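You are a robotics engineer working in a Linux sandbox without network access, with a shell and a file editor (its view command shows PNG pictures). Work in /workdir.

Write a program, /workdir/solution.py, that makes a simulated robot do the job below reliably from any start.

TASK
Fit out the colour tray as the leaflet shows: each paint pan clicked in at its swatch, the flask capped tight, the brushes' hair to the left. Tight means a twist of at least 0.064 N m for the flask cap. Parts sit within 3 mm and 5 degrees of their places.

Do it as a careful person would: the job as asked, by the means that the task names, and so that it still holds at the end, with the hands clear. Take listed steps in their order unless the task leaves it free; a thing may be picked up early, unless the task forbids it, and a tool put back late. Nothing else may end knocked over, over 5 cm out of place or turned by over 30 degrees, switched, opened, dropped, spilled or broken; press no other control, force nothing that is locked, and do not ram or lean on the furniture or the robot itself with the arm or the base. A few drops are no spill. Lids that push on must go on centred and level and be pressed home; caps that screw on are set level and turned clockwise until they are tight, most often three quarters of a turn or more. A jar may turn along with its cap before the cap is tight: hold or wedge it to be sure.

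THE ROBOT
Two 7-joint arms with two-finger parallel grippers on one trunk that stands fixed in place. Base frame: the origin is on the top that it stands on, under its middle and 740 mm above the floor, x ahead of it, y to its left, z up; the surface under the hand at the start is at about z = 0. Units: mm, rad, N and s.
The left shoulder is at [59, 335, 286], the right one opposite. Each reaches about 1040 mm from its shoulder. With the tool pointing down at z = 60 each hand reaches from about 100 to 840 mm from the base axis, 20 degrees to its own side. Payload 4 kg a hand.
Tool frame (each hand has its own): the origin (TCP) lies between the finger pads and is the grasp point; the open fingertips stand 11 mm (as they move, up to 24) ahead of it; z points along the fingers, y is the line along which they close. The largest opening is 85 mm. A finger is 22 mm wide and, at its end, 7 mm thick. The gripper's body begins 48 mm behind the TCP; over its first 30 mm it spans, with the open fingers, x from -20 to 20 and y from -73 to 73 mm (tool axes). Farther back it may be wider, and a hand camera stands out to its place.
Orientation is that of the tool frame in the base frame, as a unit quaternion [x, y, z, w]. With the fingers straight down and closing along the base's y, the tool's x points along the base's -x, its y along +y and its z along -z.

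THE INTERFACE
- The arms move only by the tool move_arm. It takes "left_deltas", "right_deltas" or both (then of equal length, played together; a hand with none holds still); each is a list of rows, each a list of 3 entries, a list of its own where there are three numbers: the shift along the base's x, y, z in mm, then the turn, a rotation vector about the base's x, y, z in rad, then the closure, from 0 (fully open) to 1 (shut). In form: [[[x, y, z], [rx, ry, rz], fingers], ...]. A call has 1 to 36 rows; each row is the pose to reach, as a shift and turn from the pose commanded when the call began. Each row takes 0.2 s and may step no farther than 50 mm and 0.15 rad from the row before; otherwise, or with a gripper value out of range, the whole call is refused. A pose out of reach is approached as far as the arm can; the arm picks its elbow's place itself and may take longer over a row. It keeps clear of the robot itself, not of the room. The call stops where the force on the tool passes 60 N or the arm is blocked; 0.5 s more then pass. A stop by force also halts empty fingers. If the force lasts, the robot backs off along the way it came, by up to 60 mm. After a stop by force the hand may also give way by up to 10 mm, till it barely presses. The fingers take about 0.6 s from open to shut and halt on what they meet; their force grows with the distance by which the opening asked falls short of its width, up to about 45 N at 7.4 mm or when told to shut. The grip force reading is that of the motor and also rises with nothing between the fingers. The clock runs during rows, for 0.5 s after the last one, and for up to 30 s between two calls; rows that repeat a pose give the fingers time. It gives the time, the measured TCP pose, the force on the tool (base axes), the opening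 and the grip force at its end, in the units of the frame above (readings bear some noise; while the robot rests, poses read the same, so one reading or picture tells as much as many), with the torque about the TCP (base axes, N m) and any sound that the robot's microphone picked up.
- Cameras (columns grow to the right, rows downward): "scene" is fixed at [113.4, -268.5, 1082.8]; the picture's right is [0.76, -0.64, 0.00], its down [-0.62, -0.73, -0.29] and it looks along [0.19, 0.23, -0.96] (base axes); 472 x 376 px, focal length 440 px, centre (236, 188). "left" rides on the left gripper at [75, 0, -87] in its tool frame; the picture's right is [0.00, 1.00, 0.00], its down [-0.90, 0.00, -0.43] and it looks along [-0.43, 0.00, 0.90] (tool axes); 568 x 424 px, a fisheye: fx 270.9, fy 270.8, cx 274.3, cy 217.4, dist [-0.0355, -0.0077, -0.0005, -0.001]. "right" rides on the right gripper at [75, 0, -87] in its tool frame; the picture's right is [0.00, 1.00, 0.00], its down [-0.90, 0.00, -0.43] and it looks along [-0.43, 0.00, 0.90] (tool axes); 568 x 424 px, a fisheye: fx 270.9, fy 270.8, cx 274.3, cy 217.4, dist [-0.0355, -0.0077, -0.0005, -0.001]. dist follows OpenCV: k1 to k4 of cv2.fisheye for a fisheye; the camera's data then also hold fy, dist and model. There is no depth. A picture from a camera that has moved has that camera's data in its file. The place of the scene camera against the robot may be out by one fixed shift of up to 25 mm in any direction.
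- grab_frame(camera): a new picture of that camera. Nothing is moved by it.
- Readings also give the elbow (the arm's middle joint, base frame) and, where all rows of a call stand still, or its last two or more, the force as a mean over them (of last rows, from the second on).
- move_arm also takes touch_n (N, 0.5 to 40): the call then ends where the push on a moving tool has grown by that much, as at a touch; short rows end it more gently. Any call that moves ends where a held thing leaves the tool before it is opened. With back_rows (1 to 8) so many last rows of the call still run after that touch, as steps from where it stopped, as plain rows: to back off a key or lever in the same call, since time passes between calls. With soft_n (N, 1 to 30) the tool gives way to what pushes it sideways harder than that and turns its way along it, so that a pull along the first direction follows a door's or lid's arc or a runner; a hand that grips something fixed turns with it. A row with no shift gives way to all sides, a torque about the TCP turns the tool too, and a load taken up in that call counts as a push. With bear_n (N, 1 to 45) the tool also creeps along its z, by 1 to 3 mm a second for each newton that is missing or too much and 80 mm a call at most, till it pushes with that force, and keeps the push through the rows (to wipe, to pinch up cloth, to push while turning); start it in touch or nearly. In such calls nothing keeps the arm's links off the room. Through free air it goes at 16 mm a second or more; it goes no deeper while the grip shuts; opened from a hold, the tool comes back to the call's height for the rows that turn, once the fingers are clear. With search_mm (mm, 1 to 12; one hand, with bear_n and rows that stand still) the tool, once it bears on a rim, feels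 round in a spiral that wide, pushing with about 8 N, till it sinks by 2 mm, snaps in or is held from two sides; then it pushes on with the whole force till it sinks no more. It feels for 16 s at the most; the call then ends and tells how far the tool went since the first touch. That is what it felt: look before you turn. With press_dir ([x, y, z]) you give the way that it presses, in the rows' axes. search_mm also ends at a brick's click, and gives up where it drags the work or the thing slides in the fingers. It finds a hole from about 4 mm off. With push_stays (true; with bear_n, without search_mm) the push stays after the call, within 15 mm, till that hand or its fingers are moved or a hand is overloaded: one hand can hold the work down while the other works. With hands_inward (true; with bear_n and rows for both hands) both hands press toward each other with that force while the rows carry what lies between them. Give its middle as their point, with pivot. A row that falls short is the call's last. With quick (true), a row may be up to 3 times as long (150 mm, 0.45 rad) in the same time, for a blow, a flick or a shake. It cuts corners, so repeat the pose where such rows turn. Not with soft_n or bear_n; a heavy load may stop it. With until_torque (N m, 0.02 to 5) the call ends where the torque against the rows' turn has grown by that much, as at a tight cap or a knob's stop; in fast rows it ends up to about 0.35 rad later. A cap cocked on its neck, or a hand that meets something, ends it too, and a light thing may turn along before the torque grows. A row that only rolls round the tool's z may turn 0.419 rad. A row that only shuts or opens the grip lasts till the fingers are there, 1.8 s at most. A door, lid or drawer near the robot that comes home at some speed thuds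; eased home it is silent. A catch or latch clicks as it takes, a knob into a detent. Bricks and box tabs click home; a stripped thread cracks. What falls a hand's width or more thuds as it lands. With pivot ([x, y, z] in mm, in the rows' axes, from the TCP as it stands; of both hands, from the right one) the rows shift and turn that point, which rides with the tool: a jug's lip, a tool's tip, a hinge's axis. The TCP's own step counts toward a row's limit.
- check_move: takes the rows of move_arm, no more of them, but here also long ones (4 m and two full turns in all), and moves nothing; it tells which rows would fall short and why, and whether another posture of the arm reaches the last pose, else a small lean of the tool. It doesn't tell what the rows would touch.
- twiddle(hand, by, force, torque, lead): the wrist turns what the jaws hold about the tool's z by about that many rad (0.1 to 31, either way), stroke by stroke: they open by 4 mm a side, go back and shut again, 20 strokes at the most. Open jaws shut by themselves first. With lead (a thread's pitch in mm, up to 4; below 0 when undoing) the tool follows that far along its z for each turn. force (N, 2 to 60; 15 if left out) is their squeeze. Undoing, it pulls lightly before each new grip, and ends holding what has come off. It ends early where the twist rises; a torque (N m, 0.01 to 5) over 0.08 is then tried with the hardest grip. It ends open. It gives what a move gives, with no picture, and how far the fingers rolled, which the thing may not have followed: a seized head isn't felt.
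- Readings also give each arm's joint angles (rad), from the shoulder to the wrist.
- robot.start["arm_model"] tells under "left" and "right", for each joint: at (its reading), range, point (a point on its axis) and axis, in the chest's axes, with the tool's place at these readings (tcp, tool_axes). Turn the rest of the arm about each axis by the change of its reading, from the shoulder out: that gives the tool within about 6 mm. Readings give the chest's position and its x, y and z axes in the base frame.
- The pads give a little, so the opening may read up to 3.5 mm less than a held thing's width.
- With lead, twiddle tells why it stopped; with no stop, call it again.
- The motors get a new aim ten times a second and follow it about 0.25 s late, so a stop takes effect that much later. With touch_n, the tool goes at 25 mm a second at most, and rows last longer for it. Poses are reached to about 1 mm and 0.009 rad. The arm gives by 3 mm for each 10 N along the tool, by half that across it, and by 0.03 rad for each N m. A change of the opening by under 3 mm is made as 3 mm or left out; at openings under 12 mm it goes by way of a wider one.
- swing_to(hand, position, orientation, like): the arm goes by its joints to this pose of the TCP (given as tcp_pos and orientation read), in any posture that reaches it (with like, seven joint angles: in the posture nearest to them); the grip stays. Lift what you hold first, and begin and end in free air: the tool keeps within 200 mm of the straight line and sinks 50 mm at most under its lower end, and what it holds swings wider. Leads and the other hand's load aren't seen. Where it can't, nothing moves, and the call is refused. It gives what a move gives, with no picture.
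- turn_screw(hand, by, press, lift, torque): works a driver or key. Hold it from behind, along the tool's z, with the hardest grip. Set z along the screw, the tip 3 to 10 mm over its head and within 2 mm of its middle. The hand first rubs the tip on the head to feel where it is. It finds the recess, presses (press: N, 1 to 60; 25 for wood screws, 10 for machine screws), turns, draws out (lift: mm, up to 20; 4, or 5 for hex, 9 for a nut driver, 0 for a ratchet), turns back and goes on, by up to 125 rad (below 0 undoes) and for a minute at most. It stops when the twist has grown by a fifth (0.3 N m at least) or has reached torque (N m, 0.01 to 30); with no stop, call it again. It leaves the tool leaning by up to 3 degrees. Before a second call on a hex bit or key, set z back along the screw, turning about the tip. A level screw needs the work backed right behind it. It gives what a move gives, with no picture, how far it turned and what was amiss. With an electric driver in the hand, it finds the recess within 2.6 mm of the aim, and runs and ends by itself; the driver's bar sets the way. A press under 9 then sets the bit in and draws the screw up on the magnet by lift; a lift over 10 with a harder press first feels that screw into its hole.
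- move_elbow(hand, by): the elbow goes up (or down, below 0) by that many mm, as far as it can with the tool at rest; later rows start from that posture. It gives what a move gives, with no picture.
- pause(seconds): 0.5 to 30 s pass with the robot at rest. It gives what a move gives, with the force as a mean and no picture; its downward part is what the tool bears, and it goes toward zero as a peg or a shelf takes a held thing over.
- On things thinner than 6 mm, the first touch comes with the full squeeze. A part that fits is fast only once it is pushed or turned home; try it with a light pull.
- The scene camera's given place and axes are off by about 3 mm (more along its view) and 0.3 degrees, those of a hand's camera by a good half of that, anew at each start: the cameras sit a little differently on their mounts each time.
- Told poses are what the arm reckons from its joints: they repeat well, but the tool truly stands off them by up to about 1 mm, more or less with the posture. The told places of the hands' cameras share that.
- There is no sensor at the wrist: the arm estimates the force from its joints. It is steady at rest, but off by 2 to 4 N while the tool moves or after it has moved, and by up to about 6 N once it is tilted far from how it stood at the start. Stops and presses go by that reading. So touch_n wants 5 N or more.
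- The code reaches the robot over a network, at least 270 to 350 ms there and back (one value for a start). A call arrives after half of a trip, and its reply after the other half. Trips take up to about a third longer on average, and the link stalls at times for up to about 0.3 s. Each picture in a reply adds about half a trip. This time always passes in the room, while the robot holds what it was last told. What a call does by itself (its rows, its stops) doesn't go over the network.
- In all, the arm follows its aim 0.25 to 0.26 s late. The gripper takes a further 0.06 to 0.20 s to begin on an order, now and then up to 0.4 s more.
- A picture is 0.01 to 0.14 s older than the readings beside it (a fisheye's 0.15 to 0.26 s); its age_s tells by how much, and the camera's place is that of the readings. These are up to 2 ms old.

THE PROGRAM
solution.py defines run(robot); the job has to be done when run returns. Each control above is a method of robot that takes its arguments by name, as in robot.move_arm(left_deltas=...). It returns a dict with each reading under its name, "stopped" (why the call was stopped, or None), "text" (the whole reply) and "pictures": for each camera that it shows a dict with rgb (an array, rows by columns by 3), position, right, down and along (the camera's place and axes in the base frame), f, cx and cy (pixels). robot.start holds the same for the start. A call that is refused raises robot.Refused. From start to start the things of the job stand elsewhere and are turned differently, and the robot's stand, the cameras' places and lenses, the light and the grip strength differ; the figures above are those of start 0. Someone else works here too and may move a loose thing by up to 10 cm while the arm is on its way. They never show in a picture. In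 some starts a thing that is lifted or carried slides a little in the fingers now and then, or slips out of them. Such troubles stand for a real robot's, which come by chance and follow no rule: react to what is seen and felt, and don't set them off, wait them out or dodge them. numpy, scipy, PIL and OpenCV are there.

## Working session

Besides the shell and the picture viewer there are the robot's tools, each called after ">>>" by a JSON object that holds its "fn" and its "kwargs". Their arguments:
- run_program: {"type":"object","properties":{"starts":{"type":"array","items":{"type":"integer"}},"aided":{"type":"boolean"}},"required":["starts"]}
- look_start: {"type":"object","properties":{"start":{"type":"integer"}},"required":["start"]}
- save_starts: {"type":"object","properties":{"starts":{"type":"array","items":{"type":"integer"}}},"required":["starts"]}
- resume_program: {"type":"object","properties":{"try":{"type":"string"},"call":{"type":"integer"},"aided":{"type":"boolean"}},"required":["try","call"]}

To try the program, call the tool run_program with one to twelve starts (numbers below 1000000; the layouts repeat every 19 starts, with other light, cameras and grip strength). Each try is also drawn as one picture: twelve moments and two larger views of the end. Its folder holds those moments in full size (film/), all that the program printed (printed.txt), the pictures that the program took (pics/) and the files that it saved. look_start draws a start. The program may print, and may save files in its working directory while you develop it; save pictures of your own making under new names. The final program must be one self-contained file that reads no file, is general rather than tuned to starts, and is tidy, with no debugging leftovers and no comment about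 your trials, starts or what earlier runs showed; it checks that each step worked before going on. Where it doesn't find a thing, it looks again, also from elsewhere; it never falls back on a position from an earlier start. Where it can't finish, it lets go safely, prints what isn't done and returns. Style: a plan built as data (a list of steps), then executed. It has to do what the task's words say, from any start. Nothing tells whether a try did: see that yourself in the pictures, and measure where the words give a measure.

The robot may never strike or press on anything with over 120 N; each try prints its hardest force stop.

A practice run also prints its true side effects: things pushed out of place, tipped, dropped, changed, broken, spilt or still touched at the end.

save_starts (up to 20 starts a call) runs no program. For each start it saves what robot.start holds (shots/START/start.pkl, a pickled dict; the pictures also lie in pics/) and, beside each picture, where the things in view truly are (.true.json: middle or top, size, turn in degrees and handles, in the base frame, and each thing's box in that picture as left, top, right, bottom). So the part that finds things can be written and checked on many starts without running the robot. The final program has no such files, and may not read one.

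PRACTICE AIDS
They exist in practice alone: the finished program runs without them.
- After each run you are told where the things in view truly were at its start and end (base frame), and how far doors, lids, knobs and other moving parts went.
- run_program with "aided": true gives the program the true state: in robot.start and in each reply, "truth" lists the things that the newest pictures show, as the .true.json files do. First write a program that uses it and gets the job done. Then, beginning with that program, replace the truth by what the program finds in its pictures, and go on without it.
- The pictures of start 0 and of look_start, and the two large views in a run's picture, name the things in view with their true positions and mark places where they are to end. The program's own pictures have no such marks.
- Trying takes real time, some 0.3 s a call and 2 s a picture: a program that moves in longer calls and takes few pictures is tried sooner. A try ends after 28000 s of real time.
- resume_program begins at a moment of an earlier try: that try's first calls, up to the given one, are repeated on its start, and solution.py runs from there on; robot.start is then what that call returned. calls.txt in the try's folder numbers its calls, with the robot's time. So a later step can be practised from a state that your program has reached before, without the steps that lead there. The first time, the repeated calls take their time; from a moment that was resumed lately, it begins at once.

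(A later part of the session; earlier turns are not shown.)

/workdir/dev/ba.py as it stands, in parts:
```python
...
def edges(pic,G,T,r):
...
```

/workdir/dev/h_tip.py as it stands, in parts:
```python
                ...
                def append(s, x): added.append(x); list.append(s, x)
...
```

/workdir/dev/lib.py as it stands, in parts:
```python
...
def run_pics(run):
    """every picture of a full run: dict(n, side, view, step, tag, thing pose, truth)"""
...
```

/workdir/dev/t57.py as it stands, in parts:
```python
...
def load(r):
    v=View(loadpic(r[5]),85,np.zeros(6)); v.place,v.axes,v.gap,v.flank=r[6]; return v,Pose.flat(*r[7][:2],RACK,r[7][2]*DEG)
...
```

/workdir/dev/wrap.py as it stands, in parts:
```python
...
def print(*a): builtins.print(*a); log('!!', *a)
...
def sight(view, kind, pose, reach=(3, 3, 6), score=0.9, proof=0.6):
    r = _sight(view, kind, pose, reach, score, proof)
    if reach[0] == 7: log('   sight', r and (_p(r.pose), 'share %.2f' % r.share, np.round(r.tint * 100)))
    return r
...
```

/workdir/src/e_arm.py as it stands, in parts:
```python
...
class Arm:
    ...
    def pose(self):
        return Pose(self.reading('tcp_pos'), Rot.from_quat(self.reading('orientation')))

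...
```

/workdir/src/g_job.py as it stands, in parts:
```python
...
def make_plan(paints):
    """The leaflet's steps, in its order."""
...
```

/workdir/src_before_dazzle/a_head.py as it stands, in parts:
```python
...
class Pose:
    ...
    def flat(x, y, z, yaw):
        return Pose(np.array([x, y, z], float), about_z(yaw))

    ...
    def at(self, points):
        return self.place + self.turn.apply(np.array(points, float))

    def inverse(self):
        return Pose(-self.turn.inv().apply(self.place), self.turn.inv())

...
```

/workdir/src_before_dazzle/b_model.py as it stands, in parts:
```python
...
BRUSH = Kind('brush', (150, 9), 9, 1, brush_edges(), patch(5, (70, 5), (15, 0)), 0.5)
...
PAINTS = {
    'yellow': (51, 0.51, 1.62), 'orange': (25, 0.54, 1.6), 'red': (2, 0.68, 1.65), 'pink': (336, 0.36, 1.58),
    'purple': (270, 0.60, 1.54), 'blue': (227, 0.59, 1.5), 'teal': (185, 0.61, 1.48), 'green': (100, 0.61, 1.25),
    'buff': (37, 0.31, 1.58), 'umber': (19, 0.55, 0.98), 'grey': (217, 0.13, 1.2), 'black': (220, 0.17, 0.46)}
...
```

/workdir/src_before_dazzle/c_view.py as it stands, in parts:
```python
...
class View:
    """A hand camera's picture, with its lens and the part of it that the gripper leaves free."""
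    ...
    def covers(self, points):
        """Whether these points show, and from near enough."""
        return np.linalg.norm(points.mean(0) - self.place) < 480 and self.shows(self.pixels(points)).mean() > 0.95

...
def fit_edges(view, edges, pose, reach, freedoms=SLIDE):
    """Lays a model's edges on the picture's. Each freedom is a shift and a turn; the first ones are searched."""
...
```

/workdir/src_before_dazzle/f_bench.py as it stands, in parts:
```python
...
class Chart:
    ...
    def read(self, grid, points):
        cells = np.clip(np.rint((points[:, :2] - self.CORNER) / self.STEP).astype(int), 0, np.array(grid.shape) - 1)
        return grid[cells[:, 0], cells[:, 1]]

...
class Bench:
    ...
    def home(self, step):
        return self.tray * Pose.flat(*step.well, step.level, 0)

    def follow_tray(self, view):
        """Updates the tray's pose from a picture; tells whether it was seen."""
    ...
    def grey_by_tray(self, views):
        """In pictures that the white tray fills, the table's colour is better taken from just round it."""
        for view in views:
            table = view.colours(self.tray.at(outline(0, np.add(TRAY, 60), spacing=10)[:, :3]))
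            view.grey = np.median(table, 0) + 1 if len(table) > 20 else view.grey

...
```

View /workdir/v/a.png

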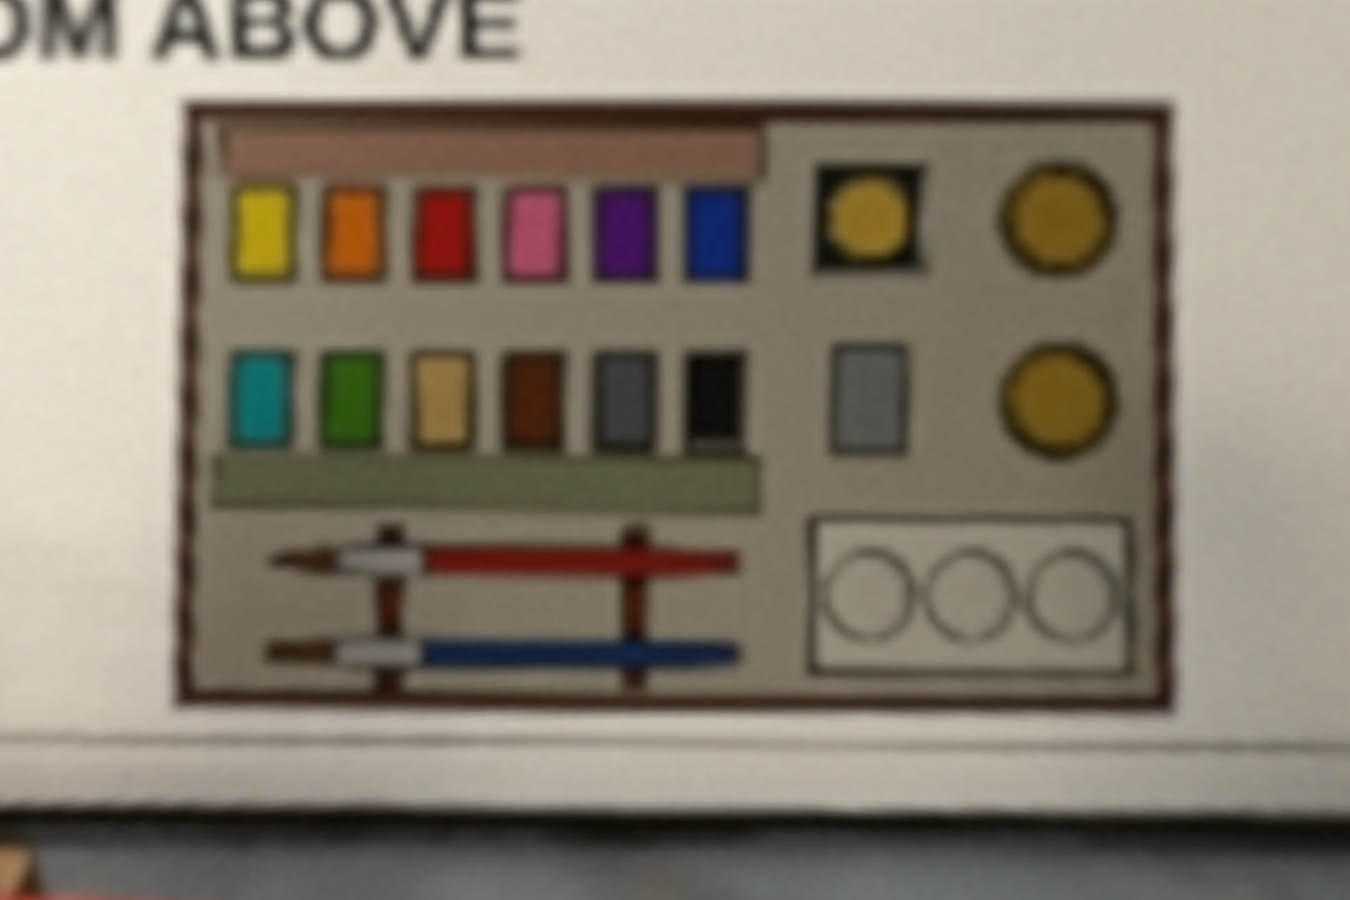

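```bash
cd /workdir && cat > dev/t67.py <<'EOF'
exec(open('dev/lib.py').read())
cv2.setNumThreads(1)
# brush offset along its length: in the fingers before laying, and at the end
for pat in sys.argv[1:]:
 for d in sorted(glob.glob('runs/'+pat+'*')):
    run=os.path.basename(d); P=run_pics(run); views=[p['view'] for p in P if p['step']=='inspect']
    if not views: continue
    B=Bench(); B.plan=make_plan(list(PAINTS))
    for s in B.plan: s.done=True
    rec=pickle.load(open(d+'/held.pkl','rb')); out=[]
    B.tray=Pose.flat(*rec[-1]['tray'][0][:2],0,rec[-1]['tray'][1]); B.grey_by_tray(views)
    for s in B.plan[18:]:
        xs=[]
        for v in views:
            if not B.follow_tray(v) or not v.covers(B.home(s).at(BRUSH.edges[:,:3])): continue
            o=sight(v,BRUSH,B.home(s),(4,2,2))
            if o: xs.append(B.tray.inverse().at(o.pose.place)[0])
        r=[r for r in rec if r['step']==s.name][-1]
        v=View(r['pic'],r['width'],r['mount']); v.gap=1.03*r['hw']+1
        tool=Pose(r['tool'][0],Rot.from_quat(r['tool'][1])); held=Pose(r['held'][0],Rot.from_quat(r['held'][1]))
        fr=np.hstack([tool.turn.apply(np.eye(3)[:2]),np.zeros((2,3))]); f=fit_edges(v,BRUSH.edges,tool*held,np.array([5,1.5]),fr)
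        out.append('%s end %.1f sd %.1f n%d | held %+.1f sh %.2f seen %.2f cam@%s'%(s.name[:3],np.median(xs),np.std(xs),len(xs),(tool*held).inverse().at(f.pose.place)[0],f.share,f.seen,'tail' if held.turn.apply([1.,0,0])[0]>0 else 'hair'))
    print(run[9:],' || '.join(out))
EOF
(timeout 500 python dev/t67.py 036 043_start3 > /tmp/a.txt 2>&1 &); timeout 500 python dev/t67.py 037 045; sleep 8; cat /tmp/a.txt
```

```text
2049 red end -54.1 sd 0.1 n6 | held +3.4 sh 0.78 seen 0.74 cam@tail || blu end -53.4 sd 0.1 n6 | held +0.6 sh 0.64 seen 0.72 cam@tail
2050 red end -53.2 sd 0.1 n5 | held +0.2 sh 0.82 seen 0.72 cam@tail || blu end -53.9 sd 0.2 n4 | held -0.3 sh 0.77 seen 0.72 cam@tail
2051 red end -53.5 sd 0.5 n9 | held +0.3 sh 0.70 seen 0.87 cam@tail || blu end -54.2 sd 0.5 n9 | held -0.3 sh 0.75 seen 0.89 cam@tail
2052 red end -52.7 sd 0.3 n8 | held +0.9 sh 0.69 seen 0.72 cam@tail || blu end -52.8 sd 0.5 n7 | held +1.2 sh 0.69 seen 0.72 cam@tail
2053 red end -52.7 sd 0.2 n6 | held +0.8 sh 0.82 seen 0.72 cam@tail || blu end -53.5 sd 0.2 n5 | held +0.8 sh 0.74 seen 0.72 cam@tail
2054 red end -52.9 sd 0.4 n9 | held +0.5 sh 0.61 seen 0.81 cam@tail || blu end -53.0 sd 0.4 n9 | held +1.0 sh 0.61 seen 0.81 cam@tail
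2055 red end -53.6 sd 0.5 n7 | held +0.4 sh 0.62 seen 0.89 cam@tail || blu end -52.9 sd 0.3 n7 | held +0.5 sh 0.64 seen 0.87 cam@tail
2056 red end -54.1 sd 0.4 n9 | held +0.1 sh 0.69 seen 0.72 cam@tail || blu end -54.2 sd 0.4 n8 | held -0.3 sh 0.64 seen 0.72 cam@tail
2057 red end -54.0 sd 0.3 n6 | held +0.3 sh 0.72 seen 0.72 cam@tail || blu end -54.8 sd 0.3 n6 | held -0.5 sh 0.82 seen 0.63 cam@hair
2058 red end -54.1 sd 0.4 n9 | held -1.5 sh 0.79 seen 0.72 cam@tail || blu end -53.7 sd 0.4 n9 | held -0.0 sh 0.82 seen 0.72 cam@tail
22 red end -54.5 sd 0.4 n7 | held -0.5 sh 0.85 seen 0.72 cam@tail || blu end -52.5 sd 0.4 n7 | held +0.3 sh 0.79 seen 0.72 cam@tail
2041 red end -53.0 sd 0.2 n5 | held +0.1 sh 0.77 seen 0.87 cam@tail || blu end -53.3 sd 0.3 n5 | held +0.8 sh 0.74 seen 0.85 cam@tail
2042 red end -54.8 sd 0.3 n5 | held -0.4 sh 0.64 seen 0.72 cam@tail || blu end -54.8 sd 0.2 n5 | held -0.4 sh 0.67 seen 0.72 cam@tail
2043 red end -53.5 sd 0.2 n5 | held -0.1 sh 0.87 seen 0.72 cam@tail || blu end -53.8 sd 0.2 n5 | held -0.1 sh 0.79 seen 0.72 cam@tail
2044 red end -53.0 sd 0.3 n9 | held +0.4 sh 0.75 seen 0.74 cam@tail || blu end -54.7 sd 0.2 n8 | held +0.2 sh 0.72 seen 0.74 cam@tail
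2045 red end -53.7 sd 0.2 n5 | held +0.2 sh 0.69 seen 0.72 cam@tail || blu end -52.9 sd 0.3 n5 | held +0.6 sh 0.66 seen 0.76 cam@tail
2046 red end -53.8 sd 0.3 n5 | held +0.7 sh 0.70 seen 0.74 cam@tail || blu end -53.5 sd 0.2 n5 | held +0.7 sh 0.67 seen 0.72 cam@tail
2047 red end -51.9 sd 0.2 n5 | held +1.2 sh 0.56 seen 1.00 cam@tail || blu end -53.8 sd 0.2 n5 | held +0.8 sh 0.56 seen 1.00 cam@tail
2048 red end -54.0 sd 0.2 n5 | held +0.2 sh 0.69 seen 0.72 cam@tail || blu end -53.2 sd 0.2 n5 | held +0.9 sh 0.75 seen 0.74 cam@tail
3006 red end -53.3 sd 0.3 n9 | held +1.0 sh 0.59 seen 1.00 cam@tail || blu end -53.5 sd 0.4 n9 | held +0.9 sh 0.61 seen 1.00 cam@tail
3013 red end -53.2 sd 0.4 n9 | held +1.2 sh 0.72 seen 0.72 cam@tail || blu end -50.5 sd 0.4 n9 | held -0.1 sh 0.72 seen 0.72 cam@tail
3027 red end -54.0 sd 0.4 n9 | held -0.1 sh 0.79 seen 0.72 cam@tail || blu end -53.6 sd 0.4 n10 | held +1.0 sh 0.69 seen 0.72 cam@tail
3069 red end -54.2 sd 0.2 n5 | held -0.5 sh 0.82 seen 0.72 cam@tail || blu end -54.6 sd 0.2 n5 | held -0.4 sh 0.85 seen 0.72 cam@tail
```

```bash
cd /workdir && wc -l src/* && cat src/a_head.py src/b_model.py
```

```text
   71 src/a_head.py
  160 src/b_model.py
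  125 src/c_view.py
  306 src/d_find.py
  241 src/e_arm.py
  310 src/f_bench.py
  648 src/g_job.py
 1861 total
"""Fits out the colour tray: pans, eraser, tile, cups, flask, cap and brushes, in the leaflet's order.

Units are mm, rad, N and s. The tray's own axes are X to the leaflet's right and Y to its back.
"""
import contextlib
import functools
import itertools
import math
import re
from dataclasses import dataclass, field, replace

import cv2
import numpy as np
from scipy.optimize import linear_sum_assignment
from scipy.spatial.transform import Rotation as Rot

DEG = math.pi / 180
UP = np.array([0.0, 0.0, 1.0])


def unit(angle):
    return np.array([math.cos(angle), math.sin(angle), 0.0])


def about_z(angle):
    return Rot.from_rotvec(angle * UP)


def wrap(angle, period=2 * math.pi):
    return (angle + period / 2) % period - period / 2


def heading(vector):
    return math.atan2(vector[1], vector[0])


def apart(a, b):
    """Distance as seen from above."""
    return math.hypot(a[0] - b[0], a[1] - b[1])


@dataclass
class Pose:
    place: np.ndarray
    turn: Rot

    @staticmethod
    def flat(x, y, z, yaw):
        return Pose(np.array([x, y, z], float), about_z(yaw))

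    @property
    def yaw(self):
        return heading(self.turn.apply([1.0, 0, 0]))

    def at(self, points):
        return self.place + self.turn.apply(np.array(points, float))

    def inverse(self):
        return Pose(-self.turn.inv().apply(self.place), self.turn.inv())

    def __mul__(self, other):
        return Pose(self.at(other.place), self.turn * other.turn)

    def moved(self, shift=(0, 0, 0), spin=(0, 0, 0)):
        return Pose(self.place + np.array(shift, float), Rot.from_rotvec(spin) * self.turn)


def raised(pose, height):
    return pose.moved(max(0.0, height - pose.place[2]) * UP)


# ---------------------------------------------------------------- the kit

TRAY = (316, 194)
PLATE, FLOOR = 19.0, 14.0    # heights of the tray's white plate and of its wells' floors
RAIL_TOP, NOTCH = 34.0, 25.0
RACK = 11.5                  # the height at which the brushes are laid out
RAILS = (-90, -12)
EITHER, BRIGHT, DARK, WARM = range(4)    # an outline's inside against its outside
OUTWARD = np.array([(0, 0, 0), (-1, -1, -1), (1, 1, 1), (-1, 0, 1)])    # how red, green and blue then change
NEAR, FAR = 1, -1            # an edge counts only where both of its faces are turned to the camera, or just one


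def edge(point, outward, inside=EITHER, half=0, other=UP):
    """A point of an edge between two faces, with their normals."""
    return (*point, *outward, inside, half, *other)


def outline(z, size, inside=EITHER, half=0, middle=(0, 0), spacing=3.0):
    """Edges along a level circle (one size) or rectangle (two)."""
    if len(size) == 1:
        angles = np.linspace(0, 2 * math.pi, int(math.pi * size[0] / spacing), endpoint=False)
        places = [(angle, size[0] / 2, 0) for angle in angles]
    else:
        places = [(k * math.pi / 2, size[k % 2] / 2, t) for k, length in enumerate(np.tile(size[::-1], 2) - 4)
                  for t in np.linspace(-length / 2, length / 2, max(2, int(length / spacing) + 1))]
    return np.array([edge((*middle, z) + depth * unit(angle) + t * unit(angle + math.pi / 2), unit(angle), inside, half)
                     for angle, depth, t in places])


def barrel(stations):
    """The silhouette of a brass part that lies on its side, from rows of place along x, radius and axis height."""
    def radial(angle):
        return np.roll(unit(angle), 1)

    rows = []
    for angle in np.radians(range(0, 360, 15)):
        for k, (x, radius, height) in enumerate(stations):
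            point = (x, 0, height) + radius * radial(angle)
            if k in (0, len(stations) - 1):
                rows.append(edge(point, (np.sign(x), 0, 0), WARM, FAR, radial(angle)))
            else:
                rows.append(edge(point, radial(angle - 7.5 * DEG), WARM, FAR, radial(angle + 7.5 * DEG)))
    return np.array(rows)


def patch(z, size, middle=(0, 0)):
    """Points spread over a level rectangle."""
    x, y = np.meshgrid(np.linspace(-0.5, 0.5, 7) * size[0], np.linspace(-0.5, 0.5, 7) * size[1])
    return np.stack([x.ravel() + middle[0], y.ravel() + middle[1], np.full(x.size, z)], 1)


def brush_edges():
    """The handle's sides and end, and both ends of the ferrule; the hair points along -x."""
    sides = [edge((x, 4.5 * side, 4.5), (0, side, 0)) for x in range(-22, 48, 4) for side in (-1, 1)]
    ends = [edge((x, y, z), (way, 0, 0), inside) for y in np.linspace(-1.5, 1.5, 6)
            for x, z, way, inside in ((-53.2, 7.5, -1, BRIGHT), (-25, 8.5, 1, BRIGHT), (75, 5, 1, EITHER))]
    return np.array(sides + ends, float)


@dataclass(eq=False)
class Kind:
    """A sort of part, in one way of resting on the table. Its own origin is the middle of its foot."""
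    name: str
    size: tuple          # seen from above: a diameter, or lengths along its x and y
    height: float        # of the top that is seen from above
    symmetry: int        # how many turns about z leave it the same
    edges: np.ndarray
    face: np.ndarray     # points that show its colour
    tips: float          # how far over its foot the fingertips end when it is gripped
    well: tuple = ()
    warm: np.ndarray = None          # points that are brass
    brightness: tuple = (0.2, 9)     # of the face, against the table
    saturation: float = 1.0          # at most
    mottle: float = 1.0              # at most
    turned: 'Kind' = None            # if it has tipped over: what it becomes when its x is turned upward

    @property
    def round(self):
        return len(self.size) == 1

    @property
    def long(self):
        return self.size[0] > 80

    @property
    def radius(self):
        return np.linalg.norm(self.size) / 2

    @property
    def top(self):
        return self.edges[:, 2].max()

    def halo(self):
        """Points all round it, a little way off."""
        return outline(self.height, tuple(length + 22 for length in self.size), spacing=5)[:, :3]


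PAN = Kind('pan', (19, 30), 11, 2,
           np.vstack([outline(11, (16.5, 27.5), DARK, spacing=2), outline(11, (19.2, 30.2), BRIGHT, spacing=2)]),
           patch(11, (10, 17)), 7.0, (19.8, 30.8), mottle=0.15)
ERASER = Kind('eraser', (22, 34), 16, 2, outline(15.7, (22, 34), spacing=2), patch(16, (13, 22)), 7.5, (23.2, 35.2),
              brightness=(1.3, 2.6), saturation=0.25, mottle=0.05)
TILE = Kind('tile', (100, 48), 15, 2,
            np.vstack([outline(14.3, (99.5, 47.5), EITHER, FAR), outline(0.7, (99.5, 47.5), EITHER, NEAR)]),
            patch(15, (80, 36)), 7.0, (101.3, 49.1), brightness=(1.5, 9), saturation=0.2)
CUP = Kind('cup', (37.5,), 28, 12,
           np.vstack([outline(27.3, (37.2,), WARM, FAR, spacing=2), outline(28, (37.2,), BRIGHT, NEAR, spacing=2),
                      outline(0.5, (32,), WARM, NEAR, spacing=2)]),
           patch(28, (22, 22)), 12.0, (33.1,), warm=patch(28, (22, 22)))
FLASK = Kind('flask', (34, 34), 42, 4,
             np.vstack([outline(41.5, (33.7, 33.7), EITHER, FAR), outline(52, (18,), BRIGHT, spacing=2),
                        outline(0.5, (33.7, 33.7), DARK, NEAR)]),
             outline(42, (27, 27), spacing=2)[:, :3], 18.0, (35.2, 35.2),
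             warm=patch(52, (11, 11)), brightness=(0, 1.5), saturation=0.5)
CAP = Kind('cap', (25.5,), 13, 12,
           np.vstack([outline(12.7, (25.3,), spacing=2), outline(0.3, (25.5,), DARK, NEAR)]),
           patch(13, (14, 14)), 3.0, warm=patch(13, (14, 14)), mottle=0.085)
BRUSH = Kind('brush', (150, 9), 9, 1, brush_edges(), patch(5, (70, 5), (15, 0)), 0.5)


def tipped(turned, size, height, symmetry=1, edges=None, **changes):
    """A part that has tipped over. One that lies on its side has its top toward +x."""
    edges = outline(height - 0.3, size, spacing=2) if edges is None else edges
    face = patch(height, (0.55 * size[0], 0.55 * size[-1]))
    brass = face if turned.warm is not None else None
    return replace(turned, **{**dict(size=size, height=height, symmetry=symmetry, edges=edges, face=face, warm=brass,
                                     tips=max(3.0, height / 2 - 6), turned=turned), **changes})


WHITE = dict(brightness=(1.4, 9), saturation=0.18)
PAN_SIDE = tipped(PAN, (11, 30), 19, **WHITE)
CUP_SIDE = tipped(CUP, (28, 36), 35,
                  edges=barrel([(x, 16 + max(0, x - 7) / 2.7, 17.3 + x / 11) for x in np.linspace(-14, 14, 13)]))
CAP_SIDE = tipped(CAP, (13, 25.5), 25.5, edges=barrel([(x, 12.7, 12.7) for x in np.linspace(-6.5, 6.5, 8)]), mottle=1)
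TIPPED = [PAN_SIDE, tipped(PAN, (11, 19), 30, **WHITE), tipped(PAN_SIDE, (19, 30), 11, 2),
          tipped(ERASER, (16, 34), 22, 2), tipped(ERASER, (16, 22), 34, 2),
          CUP_SIDE, tipped(CUP_SIDE, (33,), 28, 12), CAP_SIDE, tipped(CAP_SIDE, (25.5,), 13, 12),
          tipped(FLASK, (42, 34), 34, warm=patch(25, (3, 8), (28, 0)))]

# Hue (degrees), saturation and brightness against the grey table.
PAINTS = {
    'yellow': (51, 0.51, 1.62), 'orange': (25, 0.54, 1.6), 'red': (2, 0.68, 1.65), 'pink': (336, 0.36, 1.58),
    'purple': (270, 0.60, 1.54), 'blue': (227, 0.59, 1.5), 'teal': (185, 0.61, 1.48), 'green': (100, 0.61, 1.25),
    'buff': (37, 0.31, 1.58), 'umber': (19, 0.55, 0.98), 'grey': (217, 0.13, 1.2), 'black': (220, 0.17, 0.46)}

PAN_WELLS = [(-132 + 29 * k, y) for y in (55, 1) for k in range(6)]
SWATCHES = [(x, 83.4 if y > 30 else -22.4) for x, y in PAN_WELLS]
WELLS = {**{well: PAN for well in PAN_WELLS},
         (62, 2): ERASER, (94, -60): TILE, (122, 60): CUP, (122, 2): CUP, (62, 60): FLASK}


def tray_edges(filled):
    parts = [outline(PLATE, (306.4, 184.3), BRIGHT, spacing=7)]
    parts += [outline(PLATE, kind.well, DARK, middle=well, spacing=6)
              for well, kind in WELLS.items() if well not in filled]
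    parts += [outline(PLATE, (21.8, 9.8), DARK, middle=swatch, spacing=8) for swatch in SWATCHES]
    return np.vstack(parts)
```

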